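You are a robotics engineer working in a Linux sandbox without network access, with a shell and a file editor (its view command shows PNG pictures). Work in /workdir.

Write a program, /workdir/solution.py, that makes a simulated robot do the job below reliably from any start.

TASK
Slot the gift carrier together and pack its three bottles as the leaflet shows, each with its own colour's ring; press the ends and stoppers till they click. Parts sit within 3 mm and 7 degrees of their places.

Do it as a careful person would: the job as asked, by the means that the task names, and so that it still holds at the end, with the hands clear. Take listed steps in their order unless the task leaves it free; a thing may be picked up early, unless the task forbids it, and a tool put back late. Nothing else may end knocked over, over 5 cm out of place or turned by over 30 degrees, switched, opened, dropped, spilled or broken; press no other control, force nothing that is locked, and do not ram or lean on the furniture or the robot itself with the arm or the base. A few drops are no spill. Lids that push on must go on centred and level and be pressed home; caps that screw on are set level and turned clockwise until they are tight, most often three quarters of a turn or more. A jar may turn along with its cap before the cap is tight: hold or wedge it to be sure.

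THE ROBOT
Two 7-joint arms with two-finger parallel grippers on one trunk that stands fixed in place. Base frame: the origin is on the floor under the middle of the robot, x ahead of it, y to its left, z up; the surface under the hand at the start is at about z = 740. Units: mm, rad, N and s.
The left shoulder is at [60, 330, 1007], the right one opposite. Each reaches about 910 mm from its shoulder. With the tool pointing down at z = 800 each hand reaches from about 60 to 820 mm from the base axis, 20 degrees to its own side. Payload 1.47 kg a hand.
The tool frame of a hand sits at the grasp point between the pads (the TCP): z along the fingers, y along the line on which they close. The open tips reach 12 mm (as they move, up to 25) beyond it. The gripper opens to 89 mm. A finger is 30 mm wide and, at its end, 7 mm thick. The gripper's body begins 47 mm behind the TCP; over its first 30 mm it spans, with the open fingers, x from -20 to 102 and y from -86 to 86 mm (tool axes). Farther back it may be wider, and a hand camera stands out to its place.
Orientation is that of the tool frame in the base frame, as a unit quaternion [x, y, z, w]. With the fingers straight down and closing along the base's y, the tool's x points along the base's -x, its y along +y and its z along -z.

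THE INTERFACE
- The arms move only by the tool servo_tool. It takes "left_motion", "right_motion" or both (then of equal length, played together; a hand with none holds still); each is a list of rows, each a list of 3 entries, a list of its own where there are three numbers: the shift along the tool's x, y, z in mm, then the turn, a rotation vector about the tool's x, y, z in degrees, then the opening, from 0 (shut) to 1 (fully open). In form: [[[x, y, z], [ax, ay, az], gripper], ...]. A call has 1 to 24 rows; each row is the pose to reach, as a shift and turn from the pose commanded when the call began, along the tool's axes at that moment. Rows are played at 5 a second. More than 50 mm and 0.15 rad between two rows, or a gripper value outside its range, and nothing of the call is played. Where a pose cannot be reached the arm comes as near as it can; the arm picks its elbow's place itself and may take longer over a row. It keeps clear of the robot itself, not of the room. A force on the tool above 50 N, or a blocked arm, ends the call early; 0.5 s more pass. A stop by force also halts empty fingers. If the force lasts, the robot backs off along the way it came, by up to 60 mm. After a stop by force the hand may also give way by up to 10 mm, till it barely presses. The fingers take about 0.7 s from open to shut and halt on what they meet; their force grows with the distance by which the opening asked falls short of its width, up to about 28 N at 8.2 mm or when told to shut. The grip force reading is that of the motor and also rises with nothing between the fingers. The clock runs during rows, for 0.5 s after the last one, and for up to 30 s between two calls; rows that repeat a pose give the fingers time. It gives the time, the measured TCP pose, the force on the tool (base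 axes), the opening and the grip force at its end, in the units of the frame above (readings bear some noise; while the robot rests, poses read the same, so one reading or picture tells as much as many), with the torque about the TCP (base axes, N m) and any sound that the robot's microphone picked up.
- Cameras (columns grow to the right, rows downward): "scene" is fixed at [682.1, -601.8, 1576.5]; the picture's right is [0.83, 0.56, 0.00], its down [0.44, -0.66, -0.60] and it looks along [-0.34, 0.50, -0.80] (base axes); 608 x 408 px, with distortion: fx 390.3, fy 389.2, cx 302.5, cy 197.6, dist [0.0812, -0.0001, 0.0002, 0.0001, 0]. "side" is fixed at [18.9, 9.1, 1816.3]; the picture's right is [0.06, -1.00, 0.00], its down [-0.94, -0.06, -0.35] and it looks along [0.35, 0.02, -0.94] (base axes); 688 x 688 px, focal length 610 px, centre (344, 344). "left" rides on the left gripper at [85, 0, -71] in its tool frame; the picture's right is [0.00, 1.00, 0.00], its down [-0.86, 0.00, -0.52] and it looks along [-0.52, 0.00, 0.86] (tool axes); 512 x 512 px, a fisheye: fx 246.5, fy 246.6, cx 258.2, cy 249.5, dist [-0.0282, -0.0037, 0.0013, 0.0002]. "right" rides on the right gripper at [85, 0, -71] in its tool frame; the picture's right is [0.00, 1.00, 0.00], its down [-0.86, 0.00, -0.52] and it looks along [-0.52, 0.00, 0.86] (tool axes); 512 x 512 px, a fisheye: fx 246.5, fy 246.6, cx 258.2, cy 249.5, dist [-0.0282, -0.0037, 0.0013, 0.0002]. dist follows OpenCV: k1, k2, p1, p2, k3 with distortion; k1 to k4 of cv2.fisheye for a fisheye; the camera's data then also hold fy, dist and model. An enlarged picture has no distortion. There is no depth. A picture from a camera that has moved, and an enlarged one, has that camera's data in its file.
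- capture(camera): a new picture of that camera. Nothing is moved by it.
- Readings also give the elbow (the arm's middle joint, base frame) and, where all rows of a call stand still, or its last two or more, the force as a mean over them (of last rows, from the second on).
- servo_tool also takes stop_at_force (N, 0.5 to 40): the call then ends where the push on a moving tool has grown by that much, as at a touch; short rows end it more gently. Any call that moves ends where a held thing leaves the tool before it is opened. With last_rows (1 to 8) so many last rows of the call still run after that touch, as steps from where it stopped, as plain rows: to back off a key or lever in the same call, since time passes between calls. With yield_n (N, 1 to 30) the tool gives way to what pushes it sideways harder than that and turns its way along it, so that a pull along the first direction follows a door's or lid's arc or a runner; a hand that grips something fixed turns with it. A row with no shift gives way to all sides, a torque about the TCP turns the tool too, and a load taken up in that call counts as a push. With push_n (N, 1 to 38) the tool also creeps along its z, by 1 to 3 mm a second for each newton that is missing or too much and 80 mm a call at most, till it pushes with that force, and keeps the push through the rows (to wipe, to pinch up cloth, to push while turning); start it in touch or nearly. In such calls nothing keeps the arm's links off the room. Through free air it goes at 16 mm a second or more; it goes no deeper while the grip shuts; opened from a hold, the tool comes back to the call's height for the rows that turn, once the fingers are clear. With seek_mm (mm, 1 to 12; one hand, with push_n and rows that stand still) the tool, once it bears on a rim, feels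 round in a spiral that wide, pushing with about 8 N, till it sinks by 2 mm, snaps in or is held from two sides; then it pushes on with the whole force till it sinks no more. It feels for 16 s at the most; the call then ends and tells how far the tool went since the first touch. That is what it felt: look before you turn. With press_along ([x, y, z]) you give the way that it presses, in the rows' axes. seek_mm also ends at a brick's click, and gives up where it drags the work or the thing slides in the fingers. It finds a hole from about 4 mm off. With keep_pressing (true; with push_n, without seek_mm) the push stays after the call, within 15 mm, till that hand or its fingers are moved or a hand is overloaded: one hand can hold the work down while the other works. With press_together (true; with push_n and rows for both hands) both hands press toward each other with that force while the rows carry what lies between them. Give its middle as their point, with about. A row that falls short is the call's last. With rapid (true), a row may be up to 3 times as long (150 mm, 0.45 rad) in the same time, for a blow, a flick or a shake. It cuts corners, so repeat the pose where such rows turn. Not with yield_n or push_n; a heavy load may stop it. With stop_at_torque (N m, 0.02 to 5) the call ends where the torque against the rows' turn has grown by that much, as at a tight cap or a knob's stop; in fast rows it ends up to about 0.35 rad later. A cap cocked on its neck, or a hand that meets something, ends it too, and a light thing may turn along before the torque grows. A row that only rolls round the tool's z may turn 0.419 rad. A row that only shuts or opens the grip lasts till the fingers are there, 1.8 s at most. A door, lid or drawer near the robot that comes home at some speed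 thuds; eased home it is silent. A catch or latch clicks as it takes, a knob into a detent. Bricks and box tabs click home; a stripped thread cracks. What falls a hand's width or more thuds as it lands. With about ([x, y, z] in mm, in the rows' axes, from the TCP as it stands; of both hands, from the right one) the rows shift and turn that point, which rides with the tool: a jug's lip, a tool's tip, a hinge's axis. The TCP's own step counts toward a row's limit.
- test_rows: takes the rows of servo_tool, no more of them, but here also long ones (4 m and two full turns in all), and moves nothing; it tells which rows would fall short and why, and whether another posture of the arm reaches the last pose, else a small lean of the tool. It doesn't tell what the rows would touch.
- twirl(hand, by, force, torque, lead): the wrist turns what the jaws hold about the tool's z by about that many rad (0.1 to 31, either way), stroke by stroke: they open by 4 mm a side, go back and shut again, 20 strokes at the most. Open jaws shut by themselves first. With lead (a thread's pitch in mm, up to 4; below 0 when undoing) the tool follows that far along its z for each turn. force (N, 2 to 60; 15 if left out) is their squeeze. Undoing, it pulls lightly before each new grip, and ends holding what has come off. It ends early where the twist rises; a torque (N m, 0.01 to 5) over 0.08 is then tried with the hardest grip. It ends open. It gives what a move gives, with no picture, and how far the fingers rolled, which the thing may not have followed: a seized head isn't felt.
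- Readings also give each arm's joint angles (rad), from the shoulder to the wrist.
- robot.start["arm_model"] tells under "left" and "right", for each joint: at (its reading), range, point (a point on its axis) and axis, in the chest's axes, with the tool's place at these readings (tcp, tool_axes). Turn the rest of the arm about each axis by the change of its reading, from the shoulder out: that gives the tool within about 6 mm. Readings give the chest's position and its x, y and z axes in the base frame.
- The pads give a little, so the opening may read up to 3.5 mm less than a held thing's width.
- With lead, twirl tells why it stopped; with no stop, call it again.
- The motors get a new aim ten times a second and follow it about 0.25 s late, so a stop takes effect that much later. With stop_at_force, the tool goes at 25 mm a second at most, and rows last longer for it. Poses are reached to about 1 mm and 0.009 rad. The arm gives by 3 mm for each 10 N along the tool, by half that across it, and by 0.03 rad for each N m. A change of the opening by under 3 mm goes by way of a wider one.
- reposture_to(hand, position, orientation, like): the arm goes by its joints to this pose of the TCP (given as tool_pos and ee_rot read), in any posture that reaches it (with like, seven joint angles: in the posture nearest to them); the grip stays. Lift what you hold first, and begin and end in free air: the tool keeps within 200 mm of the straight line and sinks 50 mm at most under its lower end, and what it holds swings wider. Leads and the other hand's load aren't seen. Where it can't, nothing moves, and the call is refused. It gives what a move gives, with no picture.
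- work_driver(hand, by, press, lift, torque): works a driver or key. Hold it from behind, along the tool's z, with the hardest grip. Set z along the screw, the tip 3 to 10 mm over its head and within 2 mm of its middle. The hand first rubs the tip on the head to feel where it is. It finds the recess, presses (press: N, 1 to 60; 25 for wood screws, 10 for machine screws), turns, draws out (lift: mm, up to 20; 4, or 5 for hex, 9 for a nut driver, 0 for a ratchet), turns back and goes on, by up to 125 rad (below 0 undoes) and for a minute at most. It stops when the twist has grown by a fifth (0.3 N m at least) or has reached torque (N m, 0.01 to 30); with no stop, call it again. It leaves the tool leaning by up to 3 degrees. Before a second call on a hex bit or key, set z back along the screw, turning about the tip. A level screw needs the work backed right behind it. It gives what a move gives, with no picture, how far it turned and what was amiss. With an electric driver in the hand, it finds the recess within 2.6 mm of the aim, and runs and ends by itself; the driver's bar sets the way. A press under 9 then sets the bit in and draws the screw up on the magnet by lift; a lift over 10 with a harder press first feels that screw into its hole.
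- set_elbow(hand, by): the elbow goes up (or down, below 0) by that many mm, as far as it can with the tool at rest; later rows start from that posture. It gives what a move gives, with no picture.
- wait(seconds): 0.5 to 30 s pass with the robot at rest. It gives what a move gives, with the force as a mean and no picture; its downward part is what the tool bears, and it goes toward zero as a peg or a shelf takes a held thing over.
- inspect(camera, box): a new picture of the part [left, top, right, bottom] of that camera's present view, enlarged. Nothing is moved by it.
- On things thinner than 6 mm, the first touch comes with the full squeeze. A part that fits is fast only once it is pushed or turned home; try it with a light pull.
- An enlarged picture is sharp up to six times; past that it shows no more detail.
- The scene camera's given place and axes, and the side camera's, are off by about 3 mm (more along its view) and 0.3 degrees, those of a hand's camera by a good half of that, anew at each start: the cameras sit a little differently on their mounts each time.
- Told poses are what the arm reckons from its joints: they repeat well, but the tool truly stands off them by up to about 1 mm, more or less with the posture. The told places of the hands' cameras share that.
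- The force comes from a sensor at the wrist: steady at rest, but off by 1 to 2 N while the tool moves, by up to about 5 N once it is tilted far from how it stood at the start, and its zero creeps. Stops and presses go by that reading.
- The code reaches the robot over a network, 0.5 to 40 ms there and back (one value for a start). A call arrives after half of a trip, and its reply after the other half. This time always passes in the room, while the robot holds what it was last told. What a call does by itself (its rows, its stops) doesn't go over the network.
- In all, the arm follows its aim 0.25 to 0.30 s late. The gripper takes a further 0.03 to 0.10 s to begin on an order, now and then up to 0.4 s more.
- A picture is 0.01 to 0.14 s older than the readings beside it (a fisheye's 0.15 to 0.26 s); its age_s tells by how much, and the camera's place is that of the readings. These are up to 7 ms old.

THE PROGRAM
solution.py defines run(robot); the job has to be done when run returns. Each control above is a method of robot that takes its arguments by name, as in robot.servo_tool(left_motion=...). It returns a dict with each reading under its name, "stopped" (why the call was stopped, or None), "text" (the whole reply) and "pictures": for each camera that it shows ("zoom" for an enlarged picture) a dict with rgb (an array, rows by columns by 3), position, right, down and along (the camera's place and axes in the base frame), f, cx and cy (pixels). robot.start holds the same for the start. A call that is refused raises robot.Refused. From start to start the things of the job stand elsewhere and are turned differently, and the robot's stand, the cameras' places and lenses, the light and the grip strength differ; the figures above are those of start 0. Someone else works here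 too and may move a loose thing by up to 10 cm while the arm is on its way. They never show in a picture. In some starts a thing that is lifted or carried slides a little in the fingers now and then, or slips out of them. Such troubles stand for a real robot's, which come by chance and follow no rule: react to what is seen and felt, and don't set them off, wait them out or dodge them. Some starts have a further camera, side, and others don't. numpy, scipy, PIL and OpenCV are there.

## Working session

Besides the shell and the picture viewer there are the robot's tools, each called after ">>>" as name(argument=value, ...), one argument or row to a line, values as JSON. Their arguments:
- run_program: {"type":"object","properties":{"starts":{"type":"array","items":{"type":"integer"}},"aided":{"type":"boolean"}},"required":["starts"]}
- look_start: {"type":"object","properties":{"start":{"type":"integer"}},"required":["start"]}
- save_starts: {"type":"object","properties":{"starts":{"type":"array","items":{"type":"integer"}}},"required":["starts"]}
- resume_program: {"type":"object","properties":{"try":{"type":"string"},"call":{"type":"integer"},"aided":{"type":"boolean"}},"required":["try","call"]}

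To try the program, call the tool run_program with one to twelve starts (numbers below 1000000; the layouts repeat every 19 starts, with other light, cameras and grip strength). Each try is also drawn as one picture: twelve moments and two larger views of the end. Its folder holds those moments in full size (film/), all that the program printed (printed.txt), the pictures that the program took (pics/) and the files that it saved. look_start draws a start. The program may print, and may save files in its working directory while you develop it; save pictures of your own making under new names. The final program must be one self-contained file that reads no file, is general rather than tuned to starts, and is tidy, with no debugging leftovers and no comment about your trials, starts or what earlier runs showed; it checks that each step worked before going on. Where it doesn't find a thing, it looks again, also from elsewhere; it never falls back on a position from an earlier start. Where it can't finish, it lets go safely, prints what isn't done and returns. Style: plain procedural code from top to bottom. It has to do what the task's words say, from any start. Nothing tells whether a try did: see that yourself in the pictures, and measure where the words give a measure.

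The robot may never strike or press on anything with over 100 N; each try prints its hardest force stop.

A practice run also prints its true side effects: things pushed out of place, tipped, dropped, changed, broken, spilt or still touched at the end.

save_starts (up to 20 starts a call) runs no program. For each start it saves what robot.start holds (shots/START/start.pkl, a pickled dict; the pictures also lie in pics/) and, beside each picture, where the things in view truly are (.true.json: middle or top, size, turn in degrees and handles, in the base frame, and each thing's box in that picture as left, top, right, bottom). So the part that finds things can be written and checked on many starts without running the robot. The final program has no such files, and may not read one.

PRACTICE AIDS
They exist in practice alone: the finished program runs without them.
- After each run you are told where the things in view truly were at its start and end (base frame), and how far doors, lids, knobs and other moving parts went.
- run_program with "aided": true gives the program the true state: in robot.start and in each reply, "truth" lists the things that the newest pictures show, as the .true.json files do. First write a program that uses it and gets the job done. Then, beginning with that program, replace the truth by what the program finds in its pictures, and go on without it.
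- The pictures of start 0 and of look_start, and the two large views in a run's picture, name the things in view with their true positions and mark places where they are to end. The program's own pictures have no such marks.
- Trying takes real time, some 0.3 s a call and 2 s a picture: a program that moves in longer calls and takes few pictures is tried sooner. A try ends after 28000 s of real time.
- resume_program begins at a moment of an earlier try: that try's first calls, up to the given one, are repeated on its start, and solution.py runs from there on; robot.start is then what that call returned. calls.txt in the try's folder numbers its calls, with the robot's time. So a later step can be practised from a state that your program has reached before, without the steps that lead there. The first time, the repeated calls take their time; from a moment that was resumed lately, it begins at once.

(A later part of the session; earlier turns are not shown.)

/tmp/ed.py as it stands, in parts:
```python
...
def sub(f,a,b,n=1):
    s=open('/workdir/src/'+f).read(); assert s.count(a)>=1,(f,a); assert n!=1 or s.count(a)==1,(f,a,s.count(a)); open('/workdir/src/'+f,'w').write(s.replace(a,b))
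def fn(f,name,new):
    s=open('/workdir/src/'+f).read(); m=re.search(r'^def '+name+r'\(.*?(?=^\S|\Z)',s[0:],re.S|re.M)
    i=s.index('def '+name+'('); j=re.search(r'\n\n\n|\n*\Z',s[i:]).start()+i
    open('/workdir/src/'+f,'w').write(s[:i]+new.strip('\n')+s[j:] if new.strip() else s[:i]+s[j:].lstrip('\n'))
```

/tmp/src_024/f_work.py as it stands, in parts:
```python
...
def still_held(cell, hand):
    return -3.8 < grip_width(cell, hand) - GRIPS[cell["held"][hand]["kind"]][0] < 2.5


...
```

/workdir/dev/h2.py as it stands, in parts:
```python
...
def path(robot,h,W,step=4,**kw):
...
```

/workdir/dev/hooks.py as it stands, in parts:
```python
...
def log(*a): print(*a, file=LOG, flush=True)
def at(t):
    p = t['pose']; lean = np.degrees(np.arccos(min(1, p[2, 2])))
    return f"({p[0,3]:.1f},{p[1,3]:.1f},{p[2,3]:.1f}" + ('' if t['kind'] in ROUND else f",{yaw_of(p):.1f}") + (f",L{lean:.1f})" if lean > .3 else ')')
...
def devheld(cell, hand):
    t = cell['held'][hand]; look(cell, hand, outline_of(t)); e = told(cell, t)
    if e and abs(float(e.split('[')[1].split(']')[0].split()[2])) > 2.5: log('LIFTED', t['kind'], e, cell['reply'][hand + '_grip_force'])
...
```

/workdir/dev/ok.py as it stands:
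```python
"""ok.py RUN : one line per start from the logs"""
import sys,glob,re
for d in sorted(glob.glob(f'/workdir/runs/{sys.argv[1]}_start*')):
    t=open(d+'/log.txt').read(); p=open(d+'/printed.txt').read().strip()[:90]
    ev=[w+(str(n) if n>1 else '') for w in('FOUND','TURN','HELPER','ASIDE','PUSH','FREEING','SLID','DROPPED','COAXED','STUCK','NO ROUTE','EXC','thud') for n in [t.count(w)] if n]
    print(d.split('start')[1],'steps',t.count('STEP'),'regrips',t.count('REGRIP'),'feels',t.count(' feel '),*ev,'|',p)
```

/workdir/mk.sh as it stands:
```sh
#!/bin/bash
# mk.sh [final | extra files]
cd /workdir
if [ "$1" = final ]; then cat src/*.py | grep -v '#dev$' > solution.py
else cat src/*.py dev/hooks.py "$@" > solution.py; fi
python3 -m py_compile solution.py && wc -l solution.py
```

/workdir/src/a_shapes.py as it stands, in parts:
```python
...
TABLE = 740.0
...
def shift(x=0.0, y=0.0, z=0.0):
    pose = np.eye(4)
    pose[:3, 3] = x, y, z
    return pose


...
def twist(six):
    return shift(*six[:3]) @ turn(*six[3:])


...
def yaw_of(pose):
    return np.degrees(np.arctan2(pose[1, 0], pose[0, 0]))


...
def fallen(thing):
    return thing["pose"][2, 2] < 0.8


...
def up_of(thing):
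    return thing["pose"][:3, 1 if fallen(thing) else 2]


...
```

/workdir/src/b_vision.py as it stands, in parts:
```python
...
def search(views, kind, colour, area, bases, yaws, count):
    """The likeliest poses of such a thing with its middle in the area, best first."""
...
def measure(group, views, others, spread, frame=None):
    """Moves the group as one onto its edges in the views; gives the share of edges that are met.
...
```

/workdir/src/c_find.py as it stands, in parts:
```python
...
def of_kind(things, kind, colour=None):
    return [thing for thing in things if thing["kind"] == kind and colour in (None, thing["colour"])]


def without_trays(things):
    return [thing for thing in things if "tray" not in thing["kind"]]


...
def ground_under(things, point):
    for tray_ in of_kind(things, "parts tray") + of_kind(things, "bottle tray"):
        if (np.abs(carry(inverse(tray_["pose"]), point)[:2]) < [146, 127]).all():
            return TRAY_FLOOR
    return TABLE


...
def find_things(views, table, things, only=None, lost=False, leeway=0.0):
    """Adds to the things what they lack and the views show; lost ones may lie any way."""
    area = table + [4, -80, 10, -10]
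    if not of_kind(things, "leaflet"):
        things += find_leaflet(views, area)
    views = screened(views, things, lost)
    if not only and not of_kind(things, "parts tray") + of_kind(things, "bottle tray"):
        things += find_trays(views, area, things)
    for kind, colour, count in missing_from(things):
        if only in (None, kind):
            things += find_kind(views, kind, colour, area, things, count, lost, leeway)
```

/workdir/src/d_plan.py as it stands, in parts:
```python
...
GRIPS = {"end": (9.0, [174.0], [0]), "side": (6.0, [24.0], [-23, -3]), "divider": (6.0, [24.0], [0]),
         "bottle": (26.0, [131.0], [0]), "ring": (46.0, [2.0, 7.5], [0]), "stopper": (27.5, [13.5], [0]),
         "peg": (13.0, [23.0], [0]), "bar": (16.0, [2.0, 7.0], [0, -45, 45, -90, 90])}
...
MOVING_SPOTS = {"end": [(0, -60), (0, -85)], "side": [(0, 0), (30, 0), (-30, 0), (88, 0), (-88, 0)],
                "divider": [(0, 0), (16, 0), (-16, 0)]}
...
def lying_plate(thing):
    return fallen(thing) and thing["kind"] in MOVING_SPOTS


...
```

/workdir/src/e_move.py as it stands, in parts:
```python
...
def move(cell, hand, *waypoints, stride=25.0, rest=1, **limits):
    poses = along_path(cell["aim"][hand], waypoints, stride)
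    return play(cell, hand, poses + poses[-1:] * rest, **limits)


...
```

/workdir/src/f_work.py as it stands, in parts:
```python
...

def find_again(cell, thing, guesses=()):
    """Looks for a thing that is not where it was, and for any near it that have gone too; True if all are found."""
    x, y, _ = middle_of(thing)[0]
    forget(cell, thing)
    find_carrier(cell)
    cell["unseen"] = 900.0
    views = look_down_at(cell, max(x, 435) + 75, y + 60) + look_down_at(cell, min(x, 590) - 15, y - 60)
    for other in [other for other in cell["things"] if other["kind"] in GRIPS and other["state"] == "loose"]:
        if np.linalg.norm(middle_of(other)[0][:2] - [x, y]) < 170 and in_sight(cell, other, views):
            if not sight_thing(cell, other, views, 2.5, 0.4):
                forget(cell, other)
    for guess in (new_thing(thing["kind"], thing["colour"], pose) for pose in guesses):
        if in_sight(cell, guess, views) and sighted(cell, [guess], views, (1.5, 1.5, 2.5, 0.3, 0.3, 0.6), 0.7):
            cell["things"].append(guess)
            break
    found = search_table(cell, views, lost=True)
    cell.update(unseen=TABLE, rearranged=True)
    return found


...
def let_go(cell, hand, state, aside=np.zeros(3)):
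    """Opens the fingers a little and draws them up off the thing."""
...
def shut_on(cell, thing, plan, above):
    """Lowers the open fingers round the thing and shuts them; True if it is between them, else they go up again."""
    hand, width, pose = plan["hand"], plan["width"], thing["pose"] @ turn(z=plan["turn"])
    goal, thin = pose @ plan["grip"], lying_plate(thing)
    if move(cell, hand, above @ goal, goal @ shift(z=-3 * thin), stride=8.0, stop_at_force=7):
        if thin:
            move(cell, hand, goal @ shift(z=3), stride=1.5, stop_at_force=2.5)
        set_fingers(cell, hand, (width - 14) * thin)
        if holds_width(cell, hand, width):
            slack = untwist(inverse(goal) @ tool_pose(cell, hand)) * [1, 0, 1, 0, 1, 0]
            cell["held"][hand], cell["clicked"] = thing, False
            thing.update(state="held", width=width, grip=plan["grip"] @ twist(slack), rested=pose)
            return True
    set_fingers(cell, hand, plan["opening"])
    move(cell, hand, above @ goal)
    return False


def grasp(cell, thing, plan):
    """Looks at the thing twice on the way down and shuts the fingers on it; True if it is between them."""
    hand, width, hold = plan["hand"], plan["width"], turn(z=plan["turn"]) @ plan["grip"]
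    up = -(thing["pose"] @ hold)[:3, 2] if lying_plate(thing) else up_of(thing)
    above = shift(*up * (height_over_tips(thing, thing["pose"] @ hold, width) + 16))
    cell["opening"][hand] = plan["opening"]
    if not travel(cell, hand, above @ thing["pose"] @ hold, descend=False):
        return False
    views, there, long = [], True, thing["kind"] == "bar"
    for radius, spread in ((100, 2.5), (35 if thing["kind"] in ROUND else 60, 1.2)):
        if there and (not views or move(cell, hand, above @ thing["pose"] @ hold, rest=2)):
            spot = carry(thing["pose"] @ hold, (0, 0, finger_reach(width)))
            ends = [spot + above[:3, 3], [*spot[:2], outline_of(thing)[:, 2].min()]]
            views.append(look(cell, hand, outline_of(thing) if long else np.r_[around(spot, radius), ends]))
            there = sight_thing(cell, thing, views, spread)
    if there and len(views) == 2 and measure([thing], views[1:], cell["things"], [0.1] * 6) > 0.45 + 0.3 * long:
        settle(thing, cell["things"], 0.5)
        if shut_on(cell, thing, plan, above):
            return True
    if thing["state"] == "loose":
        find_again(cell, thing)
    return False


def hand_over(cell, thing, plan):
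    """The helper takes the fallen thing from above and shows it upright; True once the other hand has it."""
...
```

```bash
cd /workdir && grep -n "^MOVING_SPOTS" -A1 src/d_plan.py && python3 - <<'EOF'
import sys; sys.path.insert(0,'dev')
from ed import *
sub('f_work.py','''def find_again(cell, thing, guesses=()):''','''def follow_tray(cell, tray_, views):
    """Takes a tray to stand elsewhere if the views plainly show it there."""
    x, y, _ = tray_["pose"][:3, 3]
    yaws, others = yaw_of(tray_["pose"]) + np.arange(-12, 13, 2), without_trays(cell["things"])
    for score, pose in search(views, "parts tray", "grey", [x - 110, x + 110, y - 110, y + 110], [TABLE], yaws, 1):
        seen = dict(tray_, pose=pose)
        plain = score > 0.85 and measure([seen], views, others, (4, 4, 0.5, 0.1, 0.1, 1)) > 0.5
        if plain and np.linalg.norm(seen["pose"][:2, 3] - [x, y]) > 9:
            log('  TRAY', tray_["kind"], at(tray_), at(seen))  #dev
            tray_["pose"] = seen["pose"]


def find_again(cell, thing, guesses=()):''')
sub('f_work.py','''    for other in [other for other in cell["things"] if other["kind"] in GRIPS and other["state"] == "loose"]:
''','''    for tray_ in trays_among(cell["things"]) if views else []:
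        follow_tray(cell, tray_, views)
    for other in [other for other in cell["things"] if other["kind"] in GRIPS and other["state"] == "loose"]:
''')
sub('c_find.py','''def without_trays(things):''','''def trays_among(things):
    return [thing for thing in things if "tray" in thing["kind"]]


def without_trays(things):''')
sub('c_find.py','''    for tray_ in of_kind(things, "parts tray") + of_kind(things, "bottle tray"):''','''    for tray_ in trays_among(things):''')
sub('c_find.py','''not of_kind(things, "parts tray") + of_kind(things, "bottle tray"):''','''not trays_among(things):''')
sub('f_work.py','''move(cell, hand, above @ thing["pose"] @ hold, rest=2)):''','''move(cell, hand, above @ thing["pose"] @ hold, rest=2, stop_at_force=10)):''')
sub('f_work.py','''    goal, thin = pose @ plan["grip"], lying_plate(thing)
''','''    goal, thin, unladen = pose @ plan["grip"], lying_plate(thing), cell["reply"][hand + "_force"][2]
''')
sub('f_work.py','''grip=plan["grip"] @ twist(slack), rested=pose)''','''grip=plan["grip"] @ twist(slack), rested=pose, unladen=unladen)''')
fn('f_work.py','pick','''def lift(cell, hand):
    """Lifts the held thing; a plate that sticks in its holder, so that the tray comes along, is let down again."""
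    thing, start = cell["held"][hand], cell["aim"][hand]
    up, in_holder = up_of(thing), thing["kind"] in MOVING_SPOTS and not fallen(thing)
    for rise in (8, 28) if in_holder else (28,):
        move(cell, hand, shift(*rise * up) @ start, stride=5.0, stop_at_force=20)
        if in_holder and thing["unladen"] - cell["reply"][hand + "_force"][2] > 2.8:
            log('   JAMMED', thing["kind"], rise, thing["unladen"])  #dev
            move(cell, hand, start, stride=3.0, stop_at_force=10)
            let_go(cell, hand, "loose")
            return False
    devheld(cell, hand)  #dev
    return still_held(cell, hand)


def pick(cell, thing, plan):
    """Takes the thing up as planned; True if the plan's hand holds it."""
    if "helper" in plan:
        return hand_over(cell, thing, plan)
    return grasp(cell, thing, plan) and lift(cell, plan["hand"])
''')
EOF
./mk.sh; ./lg.sh 201 | grep -v "^ see\|^ held\|^ feel\|^ home\|^ CHECK\|elbow" | sed -n 4,90p | cut -c1-190
```

```text
160:MOVING_SPOTS = {"end": [(0, -60), (0, -85)], "side": [(0, 0), (30, 0), (-30, 0), (88, 0), (-88, 0)],
161-                "divider": [(0, 0), (16, 0), (-16, 0)]}
2515 solution.py
STEP light end [94.5 0. ] left tilt 0 at [ 0. 0. 174.] turn 0 open 17.0 drop 0.0 cost 7.4 638
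 . 181 l n19 force=4 [444.5 144.2 953.9] F [0.8 0. 0.6] w 8.8 g 28.1 ! STOP
 SLID -1.0
 . 189 l n5 force=4.0 [445.7 158.8 952.8] F [-0.2 0.5 -0.3] w 8.8 g 27.6 ! STOP
 . 196 l n5 force=16.0 [446. 158.9 943.9] F [-3.3 2. 13.5] w 8.8 g 27.9 ! heard: snap
STEP light end [-94.5 0. ] left tilt 0 at [ 0. 0. 174.] turn 0 open 25.0 drop 0.0 cost 4.1 702
 . 223 l n19 force=4 [443.8 -16.5 954.3] F [ 0.7 -0.2 0.6] w 8.8 g 27.6 ! STOP
 SLID -0.6
 . 231 l n5 force=16.0 [444.9 -32.2 943.8] F [-2.6 3.6 13. ] w 8.8 g 27.8 ! heard: snap
STEP light side [ 0. 31.] left tilt 0 at [-23. 0. 24.] turn 0 open 22.0 drop 0.0 cost 6.0 755
 . 266 l n13 force=11.0 [413.1 86.7 812. ] F [0.3 0.6 0.2] w 6.0 g 27.3 ! STOP
STEP light side [ 0. -31.] left tilt 0 at [-23. 0. 24.] turn 0 open 22.0 drop 0.0 cost 6.0 805
 . 305 l n14 force=11.0 [475.4 86.8 812.6] F [0.5 0.4 0.8] w 6.0 g 26.8 ! STOP
STEP dark divider [31.25 0. ] left tilt 0 at [ 0. 0. 24.] turn 0 open 22.0 drop 0.0 cost 4.6 858
 . 336 l n11 force=10.0 [444.6 95.1 822.5] F [ 0.7 -0.3 0.9] w 6.0 g 27.1 ! STOP
STEP dark divider [-31.25 0. ] left tilt 0 at [ 0. 0. 24.] turn 0 open 22.0 drop 0.0 cost 4.6 902
 . 357 l n18 [ 476. 122.1 1016.6] F [ 0.5 -1.6 -2. ] w 0.0 g 23.0 ! heard: thud STOP
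 CARRIER [0.57 0.57 0.39 0.37 0.27 0.25 0.19] (444.3,63.8,740.5,89.6)
FOUND divider [(511.4,201.3,747.8,-22.5,L41.2)err [-0.6 -0.3 0.3] tilt 42] truth [([508.0, 185.0, 767.0], -120.0, 42), ([445.0, 95.0, 800.0], -90.0, 0)]
 CARRIER [0.82 0.82 0.56 0.56 0.37 0.31 0.12] (444.5,63.6,740.2,89.9)
FREEING divider (511.4,201.3,747.8,-22.5,L41.2) True
PUSH divider (511.4,201.3,747.8,-22.5,L41.2) [ 73.92 -30.59 -0. ] left [448.95 215.49 815.12] [ 0.29 -0.71 -0.64]
 CARRIER [0.59 0.59 0.38 0.37 0.23 0.24 0.12] (443.8,63.8,740.4,89.4)
FOUND divider [] truth [([508.0, 185.0, 767.0], -120.0, 42), ([445.0, 95.0, 800.0], -90.0, 0)]
FOUND divider [(511.2,201.1,747.4,-22.2,L40.7)err [-0.8 -0.4 0.1] tilt 42] truth [([508.0, 185.0, 767.0], -120.0, 42), ([445.0, 95.0, 800.0], -90.0, 0)]
FREEING divider (511.2,201.1,747.4,-22.2,L40.7) True
PUSH divider (511.2,201.1,747.4,-22.2,L40.7) [ 50.91 -20.8 -0. ] left [450.18 214.47 816.01] [ 0.3 -0.71 -0.64]
 CARRIER [0.76 0.76 0.52 0.51 0.35 0.29 0.23] (444.6,63.5,740.4,89.8)
FOUND divider [] truth [([508.0, 185.0, 767.0], -120.0, 42), ([445.0, 95.0, 800.0], -90.0, 0)]
FOUND divider [(511.4,201.1,747.5,-22.4,L41.0)err [-0.7 -0.5 0.1] tilt 42] truth [([508.0, 185.0, 767.0], -120.0, 42), ([445.0, 95.0, 800.0], -90.0, 0)]
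FREEING divider (511.4,201.1,747.5,-22.4,L41.0) True
PUSH divider (511.4,201.1,747.5,-22.4,L41.0) [18.5 -7.61 -0. ] left [449.15 206.31 813.22] [-0.42 -0.17 -0.89]
 CARRIER [0.77 0.76 0.53 0.52 0.37 0.3 0.13] (444.7,63.7,740.5,89.8)
FOUND divider [] truth [([508.0, 185.0, 767.0], -119.0, 42), ([445.0, 95.0, 800.0], -90.0, 0)]
FOUND divider [(511.2,200.7,748.1,-21.9,L40.8)err [-0.8 -0.8 0.7] tilt 42] truth [([508.0, 185.0, 767.0], -119.0, 42), ([445.0, 95.0, 800.0], -90.0, 0)]
FREEING divider (511.2,200.7,748.1,-21.9,L40.8) True
PUSH divider (511.2,200.7,748.1,-21.9,L40.8) [ 51.01 -20.56 -0. ] left [450.07 213.79 816.54] [ 0.3 -0.7 -0.64]
 CARRIER [0.61 0.61 0.44 0.42 0.29 0.26 0.15] (444.5,63.4,740.8,89.5)
FOUND divider [] truth [([508.0, 185.0, 767.0], -119.0, 42), ([445.0, 95.0, 800.0], -90.0, 0)]
FOUND divider [(511.2,200.9,748.2,-22.0,L40.9)err [-0.7 -0.6 0.8] tilt 42] truth [([508.0, 185.0, 767.0], -119.0, 42), ([445.0, 95.0, 800.0], -90.0, 0)]
FREEING divider (511.2,200.9,748.2,-22.0,L40.9) True
PUSH divider (511.2,200.9,748.2,-22.0,L40.9) [18.55 -7.49 -0. ] left [448.37 217.47 810.34] [-0.29 -0.71 -0.64]
 CARRIER [0.69 0.68 0.46 0.42 0.33 0.27 0.22] (444.8,63.4,740.8,89.7)
FOUND divider [] truth [([508.0, 185.0, 767.0], -119.0, 42), ([445.0, 95.0, 800.0], -90.0, 0)]
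FOUND divider [(511.7,200.8,748.0,-22.0,L40.8)err [-0.2 -0.7 0.7] tilt 42] truth [([508.0, 185.0, 767.0], -119.0, 42), ([445.0, 95.0, 800.0], -90.0, 0)]
FREEING divider (511.7,200.8,748.0,-22.0,L40.8) True
PUSH divider (511.7,200.8,748.0,-22.0,L40.8) [-18.54 7.49 0. ] left [571.38 158.63 796.39] [ 0. 0. -1.]
 CARRIER [0.7 0.69 0.51 0.45 0.36 0.3 0.13] (444.7,63.7,741.0,89.7)
FOUND divider [(511.3,200.9,747.8,-22.8,L41.4)err [-0.8 -0.8 0.3] tilt 43] truth [([508.0, 185.0, 767.0], -121.0, 43), ([445.0, 95.0, 800.0], -90.0, 0)]
FREEING divider (511.3,200.9,747.8,-22.8,L41.4) True
PUSH divider (511.3,200.9,747.8,-22.8,L41.4) [54.57 6.87 0. ] left [441.12 210.48 804.82] [ 0.1 -0.76 -0.64]
 CARRIER [0.75 0.74 0.51 0.36 0.29 0.24 0.24] (444.8,63.7,741.1,89.9)
FOUND divider [] truth [([508.0, 185.0, 767.0], -121.0, 43), ([445.0, 95.0, 800.0], -90.0, 0)]
FOUND divider [(511.5,200.9,747.9,-22.8,L41.5)err [-0.6 -0.9 0.3] tilt 43] truth [([508.0, 185.0, 767.0], -121.0, 43), ([445.0, 95.0, 800.0], -90.0, 0)]
FREEING divider (511.5,200.9,747.9,-22.8,L41.5) True
PUSH divider (511.5,200.9,747.9,-22.8,L41.5) [34.72 4.38 0. ] left [441.36 210.4 804.86] [ 0.1 -0.76 -0.64]
 CARRIER [0.58 0.6 0.39 0.36 0.26 0.24 0.14] (444.9,63.7,740.0,89.5)
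FOUND divider [] truth [([508.0, 185.0, 767.0], -121.0, 43), ([445.0, 95.0, 800.0], -90.0, 0)]
FOUND divider [(511.5,200.4,747.8,-22.6,L41.3)err [-0.6 -1.2 0.4] tilt 43] truth [([508.0, 185.0, 767.0], -121.0, 43), ([445.0, 95.0, 800.0], -90.0, 0)]
FREEING divider (511.5,200.4,747.8,-22.6,L41.3) True
PUSH divider (511.5,200.4,747.8,-22.6,L41.3) [ 73.84 -30.79 -0. ] left [451.06 223.98 796.57] [-0.24 -0.57 -0.79]
 CARRIER [0.58 0.58 0.38 0.35 0.26 0.25 0.15] (444.8,63.4,740.2,89.5)
FOUND divider [] truth [([512.0, 185.0, 766.0], -116.0, 44), ([445.0, 95.0, 800.0], -90.0, 0)]
FOUND divider [(513.9,201.8,747.8,-18.9,L41.9)err [-1.1 -0.3 1.1] tilt 44] truth [([512.0, 185.0, 766.0], -116.0, 44), ([445.0, 95.0, 800.0], -90.0, 0)]
FREEING divider (513.9,201.8,747.8,-18.9,L41.9) True
PUSH divider (513.9,201.8,747.8,-18.9,L41.9) [19.63 3.83 0. ] left [443.15 206.49 804.57] [ 0.15 -0.75 -0.64]
 CARRIER [0.74 0.73 0.5 0.5 0.36 0.3 0.13] (444.6,63.6,740.2,89.8)
FOUND divider [] truth [([512.0, 185.0, 766.0], -116.0, 44), ([445.0, 95.0, 800.0], -90.0, 0)]
FOUND divider [(514.1,202.1,747.8,-18.8,L42.4)err [-1. -0.2 0.9] tilt 44] truth [([512.0, 185.0, 766.0], -116.0, 44), ([445.0, 95.0, 800.0], -90.0, 0)]
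FREEING divider (514.1,202.1,747.8,-18.8,L42.4) True
PUSH divider (514.1,202.1,747.8,-18.8,L42.4) [-18.93 6.44 0. ] left [575.77 162.78 794.03] [ 0. 0. -1.]
 CARRIER [0.72 0.72 0.47 0.46 0.34 0.28 0.15] (444.7,63.5,739.9,89.8)
FOUND divider [] truth [([510.0, 185.0, 766.0], -119.0, 45), ([444.0, 95.0, 800.0], -90.0, 0)]
FOUND divider [(514.2,201.7,749.5,-20.8,L43.4)err [ 0.4 -0.8 2.4] tilt 45] truth [([510.0, 185.0, 766.0], -119.0, 45), ([444.0, 95.0, 800.0], -90.0, 0)]
FREEING divider (514.2,201.7,749.5,-20.8,L43.4) True
PUSH divider (514.2,201.7,749.5,-20.8,L43.4) [-32.72 12.42 0. ] left [574.39 159.97 795.31] [ 0. 0. -1.]
 CARRIER [0.73 0.73 0.49 0.47 0.35 0.29 0.13] (444.6,63.4,740.0,89.8)
FOUND divider [(525.0,207.0,753.4,-29.1,L92.1)err [-0.8 -0.7 -1.6] tilt 85] truth [([513.0, 185.0, 754.0], 172.0, 85), ([444.0, 95.0, 800.0], -90.0, 0)]
FREEING divider (525.0,207.0,753.4,-29.1,L92.1) True
PUSH divider (525.0,207.0,753.4,-29.1,L92.1) [17.16 10.27 0. ] left [512.98 146.32 776.1 ] [-0.66 -0.39 -0.64]
 CARRIER [0.53 0.52 0.38 0.34 0.26 0.24 0.14] (444.8,64.2,740.4,89.5)
FOUND divider [(529.9,215.0,755.8,-23.3,L101.7)err [-0.4 -0.2 0.5] tilt 100] truth [([520.0, 192.0, 750.0], 88.0, 100), ([444.0, 95.0, 800.0], -90.0, 0)]
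ASIDE divider (529.9,215.0,755.8,-23.3,L101.7) [ 630.12 -247.57 743. ] right tilt 0 at [16. -2. 26.] turn 0 open 60.0 drop 16.0 cost 15.4
 . 1354 r n6 force=2.5 [534.7 181.2 769.3] F [-0.5 0. 0.6] w 60.0 g 0.1 ! STOP
 . 1380 r n11 force=2.5 [ 657.5 -233. 764.8] F [-0.5 0. 0.6] w 52.0 g 27.7 ! STOP
STEP dark divider [-31.25 0. ] left tilt 14 at [ 0. 0. 24.] turn 0 open 22.0 drop 0.0 cost 22.6 HELPER right tilt 0 at [36. -2. 26.] turn 0 open 60.0 drop None cost 9.2 shown [ 390. -70. 101
 . 1396 r n6 force=2.5 [ 659. -212.9 762. ] F [-0.6 0.2 0.6] w 60.0 g 0.1 ! STOP
```

>>> run_program(
  starts=[200,203,204],
  aided=true,
)

```text
start 200: the program ran to its end; ended at 865 s after 479 calls; force stops 0; side effects: none; picture: runs/047_start200/film.png
truly, at the start (base frame, mm): carrier floor middle [413.0, 69.0, 748.0], turned -177.0 degrees; carrier side middle [317.0, 341.0, 771.0], turned -89.0 degrees; carrier divider middle [515.0, 350.0, 772.0], turned -89.0 degrees; handle peg middle [646.0, 466.0, 757.0], turned -58.0 degrees; carrier side middle [362.0, 342.0, 771.0], turned -89.0 degrees; carrier divider middle [516.0, 304.0, 772.0], turned -89.0 degrees; handle peg middle [253.0, 350.0, 757.0], turned 28.0 degrees; handle bar middle [267.0, 71.0, 746.0], turned -92.0 degrees; red gift bottle middle [539.0, -227.0, 821.0], turned 73.0 degrees; red neck ring middle [445.0, -237.0, 752.0], turned -96.0 degrees; yellow gift bottle middle [530.0, -315.0, 821.0], turned -90.0 degrees; yellow neck ring middle [359.0, -52.0, 746.0], turned 73.0 degrees; blue gift bottle middle [520.0, -36.0, 815.0], turned 102.0 degrees; blue neck ring middle [331.0, -269.0, 752.0], turned -12.0 degrees; carrier end middle [513.0, 446.0, 853.0], turned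 -89.0 degrees; carrier end middle [514.0, 398.0, 853.0], turned -89.0 degrees
truly, at the end (base frame, mm): carrier floor middle [412.0, 70.0, 748.0], turned -177.0 degrees; carrier side middle [414.0, 39.0, 789.0], turned -177.0 degrees; carrier divider middle [443.0, 71.0, 800.0], turned -177.0 degrees; handle peg middle [519.0, 75.0, 943.0], turned -70.0 degrees; carrier side middle [411.0, 101.0, 789.0], turned -177.0 degrees; carrier divider middle [382.0, 68.0, 800.0], turned -177.0 degrees; handle peg middle [306.0, 64.0, 943.0], turned -151.0 degrees; handle bar middle [413.0, 69.0, 938.0], turned 3.0 degrees; red gift bottle middle [475.0, 73.0, 831.0], turned 90.0 degrees; red neck ring middle [475.0, 72.0, 870.0], turned -46.0 degrees; yellow gift bottle middle [413.0, 70.0, 831.0], turned -72.0 degrees; yellow neck ring middle [412.0, 70.0, 870.0], turned 121.0 degrees; blue gift bottle middle [351.0, 68.0, 831.0], turned -31.0 degrees; blue neck ring middle [352.0, 68.0, 870.0], turned -54.0 degrees; carrier end middle [318.0, 65.0, 852.0], turned -177.0 degrees; carrier end middle [507.0, 74.0, 852.0], turned -177.0 degrees

start 203: the program ran to its end; ended at 908 s after 502 calls; force stops 0; side effects: none; picture: runs/047_start203/film.png
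truly, at the start (base frame, mm): carrier floor middle [384.0, 53.0, 748.0], turned 33.0 degrees; carrier side middle [327.0, 295.0, 771.0], turned -90.0 degrees; carrier divider middle [525.0, 299.0, 772.0], turned -90.0 degrees; handle peg middle [624.0, 364.0, 757.0], turned -21.0 degrees; carrier side middle [372.0, 295.0, 771.0], turned -90.0 degrees; carrier divider middle [525.0, 253.0, 772.0], turned -90.0 degrees; handle peg middle [422.0, 340.0, 763.0], turned 22.0 degrees; handle bar middle [448.0, 438.0, 746.0], turned -179.0 degrees; red gift bottle middle [435.0, -99.0, 815.0], turned -66.0 degrees; red neck ring middle [667.0, -362.0, 746.0], turned 53.0 degrees; yellow gift bottle middle [569.0, -493.0, 815.0], turned 37.0 degrees; yellow neck ring middle [572.0, -19.0, 746.0], turned 54.0 degrees; blue gift bottle middle [530.0, -205.0, 821.0], turned -90.0 degrees; blue neck ring middle [475.0, -306.0, 752.0], turned -172.0 degrees; carrier end middle [525.0, 395.0, 853.0], turned -90.0 degrees; carrier end middle [525.0, 347.0, 853.0], turned -90.0 degrees
truly, at the end (base frame, mm): carrier floor middle [383.0, 53.0, 748.0], turned 33.0 degrees; carrier side middle [400.0, 27.0, 789.0], turned 33.0 degrees; carrier divider middle [410.0, 70.0, 800.0], turned -147.0 degrees; handle peg middle [293.0, -5.0, 943.0], turned -152.0 degrees; carrier side middle [367.0, 79.0, 789.0], turned -147.0 degrees; carrier divider middle [358.0, 36.0, 800.0], turned -147.0 degrees; handle peg middle [472.0, 110.0, 943.0], turned 61.0 degrees; handle bar middle [383.0, 52.0, 938.0], turned -147.0 degrees; red gift bottle middle [436.0, 85.0, 831.0], turned -111.0 degrees; red neck ring middle [436.0, 86.0, 870.0], turned 83.0 degrees; yellow gift bottle middle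 [385.0, 54.0, 831.0], turned 100.0 degrees; yellow neck ring middle [384.0, 55.0, 870.0], turned -16.0 degrees; blue gift bottle middle [333.0, 20.0, 831.0], turned 2.0 degrees; blue neck ring middle [332.0, 19.0, 870.0], turned 172.0 degrees; carrier end middle [304.0, 2.0, 852.0], turned -147.0 degrees; carrier end middle [463.0, 104.0, 852.0], turned -148.0 degrees

start 204: the program ran to its end; ended at 893 s after 497 calls; force stops 0; side effects: none; picture: runs/047_start204/film.png
truly, at the start (base frame, mm): carrier floor middle [533.0, 41.0, 748.0], turned 6.0 degrees; carrier side middle [414.0, 260.0, 771.0], turned -87.0 degrees; carrier divider middle [612.0, 274.0, 772.0], turned -87.0 degrees; handle peg middle [808.0, 203.0, 757.0], turned 16.0 degrees; carrier side middle [459.0, 262.0, 771.0], turned -87.0 degrees; carrier divider middle [614.0, 228.0, 772.0], turned -87.0 degrees; handle peg middle [443.0, -62.0, 757.0], turned -29.0 degrees; handle bar middle [514.0, 265.0, 762.0], turned -87.0 degrees; red gift bottle middle [630.0, -335.0, 821.0], turned -90.0 degrees; red neck ring middle [497.0, -513.0, 746.0], turned -134.0 degrees; yellow gift bottle middle [536.0, -103.0, 815.0], turned -43.0 degrees; yellow neck ring middle [412.0, -140.0, 746.0], turned -86.0 degrees; blue gift bottle middle [599.0, -254.0, 821.0], turned -32.0 degrees; blue neck ring middle [383.0, -65.0, 746.0], turned -150.0 degrees; carrier end middle [607.0, 370.0, 853.0], turned -87.0 degrees; carrier end middle [610.0, 322.0, 853.0], turned -87.0 degrees
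truly, at the end (base frame, mm): carrier floor middle [534.0, 41.0, 748.0], turned 6.0 degrees; carrier side middle [538.0, 10.0, 789.0], turned 6.0 degrees; carrier divider middle [566.0, 44.0, 800.0], turned -174.0 degrees; handle peg middle [429.0, 31.0, 943.0], turned -105.0 degrees; carrier side middle [531.0, 72.0, 789.0], turned 6.0 degrees; carrier divider middle [504.0, 38.0, 800.0], turned -174.0 degrees; handle peg middle [641.0, 52.0, 943.0], turned -82.0 degrees; handle bar middle [535.0, 41.0, 938.0], turned 6.0 degrees; red gift bottle middle [597.0, 48.0, 831.0], turned -84.0 degrees; red neck ring middle [597.0, 48.0, 870.0], turned -54.0 degrees; yellow gift bottle middle [536.0, 43.0, 831.0], turned -52.0 degrees; yellow neck ring middle [535.0, 43.0, 870.0], turned -9.0 degrees; blue gift bottle middle [473.0, 35.0, 831.0], turned 139.0 degrees; blue neck ring middle [473.0, 34.0, 870.0], turned 36.0 degrees; carrier end middle [628.0, 51.0, 852.0], turned -174.0 degrees; carrier end middle [440.0, 32.0, 852.0], turned -174.0 degrees
```

```bash
cd /workdir; grep -h "mount\|JAMMED\|TRAY\|EXC\|FOUND\|force=10 .*stopped" runs/047_*/log.txt | sed 's/  */ /g' | cut -c1-170; cat runs/047_*/printed.txt; python3 dev/ok.py 047; cat > dev/t_recover.py <<'EOF'


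_overview, _shut_on, _survey, _steps, ONCE = overview, shut_on, survey, carrier_steps, set()
def first(name):
    new = name not in ONCE; ONCE.add(name); return new
def overview(cell, wide):
    views = _overview(cell, wide); log('OVERVIEW', round(time.time() - T0))
    if first('floor'):
        floor = of_kind(cell["things"], "floor")[0]; floor["pose"] = shift(35, 25) @ floor["pose"]
    return views
def shut_on(cell, thing, plan, above):
    done = _shut_on(cell, thing, plan, above)
    if done and first('jam'): thing["unladen"] += 5
    return done
def survey(cell):
    _survey(cell)
    tray_ = of_kind(cell["things"], "parts tray")[0]; log('TRUE TRAY', at(tray_)); tray_["pose"] = shift(-22, 12) @ tray_["pose"]
    find_again(cell, of_kind(cell["things"], "side")[0])
def carrier_steps(): return _steps()[:1]
def faults_of_carrier(cell): return []
EOF
./mk.sh dev/t_recover.py
```

```text
 mount right [-0.01 -2.2 0.68 0.23 -0.05 -0.04] (412.7,68.5,740.1,3.0) [0.97 1.01 0.91 0.73 0.8 0.9 ]
 mount right [-0.01 -2.2 0.68 0.23 -0.05 -0.04] (412.7,68.5,740.1,3.0) [0.97 1.01 0.91 0.73 0.8 0.9 ]
 mount left [-1.17 1.57 1.31 -0.09 0.01 0.05] (412.3,69.0,740.0,3.2) [0.8 0.91 1.03 0.96 0.99 1.03]
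 mount left [-1.17 1.57 1.31 -0.09 0.01 0.05] (412.3,69.0,740.0,3.2) [0.8 0.91 1.03 0.96 0.99 1.03]
 mount right [-0.46 -1.9 -2.97 0.03 0.14 0.13] (384.4,53.5,740.0,32.7) [0.89 0.87 1.03 1.01 0.95 0.93]
 mount right [-0.46 -1.9 -2.97 0.03 0.14 0.13] (384.4,53.5,740.0,32.7) [0.89 0.87 1.03 1.01 0.95 0.93]
 mount left [-0.82 -0.19 1.03 0.03 -0.13 -0.1 ] (384.3,53.5,740.0,32.7) [1.02 0.9 0.9 0.95 1. 1.02]
 mount left [-0.82 -0.19 1.03 0.03 -0.13 -0.1 ] (384.3,53.5,740.0,32.7) [1.02 0.9 0.9 0.95 1. 1.02]
 mount right [-1.64 0.99 0.36 -0.06 0.1 0.08] (532.0,41.8,740.0,6.2) [0.99 1.02 1.02 1. 0.89 0.94]
 mount right [-1.64 0.99 0.36 -0.06 0.1 0.08] (532.0,41.8,740.0,6.2) [0.99 1.02 1.02 1. 0.89 0.94]
 mount left [-0.71 -1.78 -2.3 0.01 0.11 0.08] (532.9,40.4,740.0,5.9) [0.95 0.84 1.04 1.03 1.03 1.03]
 mount left [-0.71 -1.78 -2.3 0.01 0.11 0.08] (532.9,40.4,740.0,5.9) [0.95 0.84 1.04 1.03 1.03 1.03]
200 steps 18 regrips 2 feels 20 SLID2 | 
203 steps 18 regrips 2 feels 22 ASIDE PUSH SLID2 | 
204 steps 18 regrips 2 feels 23 SLID2 | 
2535 solution.py
```

>>> run_program(
  starts=[203],
  aided=true,
)

```text
start 203: the program ran to its end; ended at 302 s after 145 calls; force stops 0; side effects: none; picture: runs/048_start203/film.png
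truly, at the start (base frame, mm): carrier floor middle [384.0, 53.0, 748.0], turned 33.0 degrees; carrier side middle [327.0, 295.0, 771.0], turned -90.0 degrees; carrier divider middle [525.0, 299.0, 772.0], turned -90.0 degrees; handle peg middle [624.0, 364.0, 757.0], turned -21.0 degrees; carrier side middle [372.0, 295.0, 771.0], turned -90.0 degrees; carrier divider middle [525.0, 253.0, 772.0], turned -90.0 degrees; handle peg middle [422.0, 340.0, 763.0], turned 22.0 degrees; handle bar middle [448.0, 438.0, 746.0], turned -179.0 degrees; red gift bottle middle [435.0, -99.0, 815.0], turned -66.0 degrees; red neck ring middle [667.0, -362.0, 746.0], turned 53.0 degrees; yellow gift bottle middle [569.0, -493.0, 815.0], turned 37.0 degrees; yellow neck ring middle [572.0, -19.0, 746.0], turned 54.0 degrees; blue gift bottle middle [530.0, -205.0, 821.0], turned -90.0 degrees; blue neck ring middle [475.0, -306.0, 752.0], turned -172.0 degrees; carrier end middle [525.0, 395.0, 853.0], turned -90.0 degrees; carrier end middle [525.0, 347.0, 853.0], turned -90.0 degrees
truly, at the end (base frame, mm): carrier floor middle [384.0, 53.0, 748.0], turned 33.0 degrees; carrier side middle [327.0, 295.0, 771.0], turned -90.0 degrees; carrier divider middle [525.0, 299.0, 772.0], turned -90.0 degrees; handle peg middle [624.0, 364.0, 757.0], turned -21.0 degrees; carrier side middle [372.0, 295.0, 771.0], turned -90.0 degrees; carrier divider middle [525.0, 253.0, 772.0], turned -90.0 degrees; handle peg middle [422.0, 340.0, 763.0], turned 21.0 degrees; handle bar middle [448.0, 438.0, 746.0], turned -179.0 degrees; red gift bottle middle [435.0, -99.0, 815.0], turned -66.0 degrees; red neck ring middle [667.0, -362.0, 746.0], turned 53.0 degrees; yellow gift bottle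 middle [569.0, -493.0, 815.0], turned 37.0 degrees; yellow neck ring middle [572.0, -19.0, 746.0], turned 54.0 degrees; blue gift bottle middle [530.0, -205.0, 821.0], turned -90.0 degrees; blue neck ring middle [475.0, -306.0, 752.0], turned -172.0 degrees; carrier end middle [525.0, 395.0, 853.0], turned -90.0 degrees; carrier end middle [464.0, 104.0, 852.0], turned -148.0 degrees
```

```bash
cd /workdir && grep -v "^  find" runs/048_start203/log.txt | grep -A12 "OVERVIEW\|TRAY\|JAMMED\|EXC" | grep -v "^    \. .* [lr] n[0-9][0-9] \[" | sed 's/  */ /g; s/ lag \[[^]]*\]//' | cut -c1-170 | head -70; cat runs/048_start203/printed.txt
```

```text
OVERVIEW 82
 . 66 r n2 [ 418.8 77. 1060.4] F [-0.1 0.2 0.3] w 88.8 g 0.0
 . 67 r n2 [ 417.8 77.8 1059.3] F [-0.1 -0.3 0. ] w 88.8 g 0.0
 . 69 r n8 [417.9 76.2 831.9] F [0.2 0. 0.3] w 88.8 g 0.1
 . 75 r n2 [ 419. 76.8 1060.1] F [0. 0.3 0. ] w 88.8 g 0.1
 . 77 r n8 [418.7 77.4 832.4] F [0.2 0. 0.3] w 88.8 g 0.0
 . 83 r n2 [ 418.4 77.7 1060.1] F [ 0.3 -0.3 0.2] w 88.8 g 0.1
 . 85 r n8 [418.9 76.5 832.2] F [ 0.1 -0.1 0.3] w 88.8 g 0.1
 mount right [-0.46 -1.36 -3.69 0.13 0.1 0.08] (420.1,76.1,740.0,32.7) [0.47 0.48 0.47 0.46 0.46 0.51]
--
OVERVIEW 184
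 . 141 r n2 [ 382.7 52. 1060.5] F [ 0.5 -0.1 0.2] w 88.8 g 0.1
 . 142 r n2 [ 382.8 52. 1060.5] F [0.6 0.1 0.2] w 88.8 g 0.1
 . 144 r n8 [383. 51. 832.] F [-0.1 0.1 0. ] w 88.8 g 0.1
 . 150 r n2 [ 383. 51.3 1060.4] F [ 0.3 0.2 -0.1] w 88.8 g 0.1
 . 152 r n8 [382.6 51.4 832. ] F [ 0.4 -0.1 0.4] w 88.8 g 0.0
 . 158 r n2 [ 383.1 52. 1059.8] F [0.7 0. 0.6] w 88.8 g 0.1
 . 160 r n8 [383.4 51.4 831.7] F [ 0.1 -0.2 0.4] w 88.8 g 0.0
 mount right [-0.38 -1.61 -2.89 0.1 0.1 0.06] (384.4,53.3,740.0,32.7) [0.89 0.87 1.03 1.02 0.96 0.93]
 mount right [-0.38 -1.61 -2.89 0.1 0.1 0.06] (384.4,53.3,740.0,32.7) [0.89 0.87 1.03 1.02 0.96 0.93]
--
TRUE TRAY (447.3,295.3,740.0,0.2)
 . 228 l n6 [ 384.2 143.6 1104.9] F [-0.8 0.7 -0.2] w 88.8 g 0.0
 elbow left 41 [-93.0, 374.1, 1259.0]
 CARRIER [0.77 0.77 0.23 0.23 0.19 0.08 0.15] (383.7,53.7,739.8,32.7)
 . 241 l n8 [ 474.3 356.1 1104.2] F [-0.7 0.9 -0.3] w 88.8 g 0.0
 . 243 l n7 [ 383.7 235.8 1105.7] F [-0.9 0.6 -0.4] w 88.8 g 0.0
 TRAY parts tray (425.3,307.3,740.0,0.2) (441.9,297.0,738.9,0.1)
 see v39 end 1 met 0.78 share 0.99 (525.2,347.1,745.3,0.2) [ 0.8 -0.4 -0.7 0. -0.1 0.2] err [ 0.1 -0. -0.7]
 see v39 divider 1 met 0.84 share 0.97 (525.0,299.0,746.0,0.1) [ 0.5 -0.4 -0. 0. -0. -0.2] err [ 0. -0. -0.]
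 see v39 divider 1 met 0.85 share 0.89 (525.0,252.6,745.4,-0.0) [-0. -0.8 -0.5 -0. 0. -0.4] err [-0.1 -0.4 -0.6]
 see v39 side 1 met 0.87 share 0.98 (326.9,294.9,746.2,90.1) [-0.9 -0.5 0.4 0. 0. -0.1] err [-0.1 -0. 0.2]
 see v39 peg 1 met 0.51 share 1.00 (422.1,339.7,745.7) [ 0.7 -0.8 -0.3 0. 0. 0. ] err [ 0.1 -0.4 -0.8]
 see v39 bar 1 met 0.75 share 0.98 (447.9,438.1,739.4,0.7) [ 0.6 -1. -0.9 0. 0. -0.1] err [-0.1 0. -0.6]
FOUND side ['(372.0,294.7,746.4,90.1)err [ 0.1 -0.3 0.4]'] truth [([327.0, 295.0, 771.0], -90.0, 0), ([372.0, 295.0, 771.0], -90.0, 0)]
STEP light end [94.5 0. ] left tilt 0 at [ 0. 0. 174.] turn 0 open 17.0 drop 0.0 cost 7.4 349
 . 253 l n9 [525.2 346.4 999.4] F [-0.1 0.3 0. ] w 16.7 g 0.0
 see v40 end 1 met 0.95 share 0.96 (525.2,347.1,745.1,0.5) [ 0. -0.1 -0.2 0. 0. 0.3] err [ 0.1 -0.1 -0.9]
 . 254 l n3 force=10 [525.2 346.7 999.4] F [0. 0.3 0.3] w 16.7 g 0.1
 see v41 end 1 met 0.96 share 0.97 (525.2,347.2,745.2,0.4) [-0.1 0.1 0.1 0. 0. -0.2] err [ 0.1 -0. -0.8]
--
 JAMMED end 8 5.3
 . 261 l n4 force=10 [525.2 346.7 945. ] F [-0.3 0.3 1.6] w 8.9 g 22.7
 . 263 l n4 [525. 346.7 944.6] F [-0.1 0.2 0.3] w 15.7 g 0.1
 . 264 l n5 [525.1 347. 998.2] F [-0.2 0.4 0. ] w 15.7 g 0.0
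STEP light end [94.5 0. ] left tilt 0 at [ 0. 0. 174.] turn 0 open 17.0 drop 0.0 cost 7.4 376
 . 266 l n5 [ 525.2 346.9 1000.7] F [-0.2 0.1 0.3] w 16.7 g 0.0
 see v42 end 1 met 0.96 share 0.96 (525.3,347.5,745.9,-0.0) [ 0.5 0.4 0.1 0. 0. -0.5] err [ 0.5 0.3 -0.1]
 . 267 l n3 force=10 [ 525.1 346.9 1000.7] F [-0.1 0.5 0.5] w 16.7 g 0.0
 see v43 end 1 met 0.99 share 0.97 (525.2,347.6,746.0,-0.2) [-0.2 0.1 0. 0. 0. -0.2] err [ 0.3 0.3 -0. ]
 . 270 l n9 force=7 [525.1 347. 943.8] F [-0.2 0.1 0.3] w 16.7 g 0.0
 . 272 l n4 [525. 346.8 944.8] F [0. 0.2 0. ] w 9.2 g 22.8
 . 273 l n3 force=20 [524.9 347. 952.2] F [-0.1 0.2 -0.7] w 9.2 g 22.0
 . 275 l n6 force=20 [525.2 346.8 972.6] F [ 0. 0.5 -0.6] w 9.2 g 22.9
```

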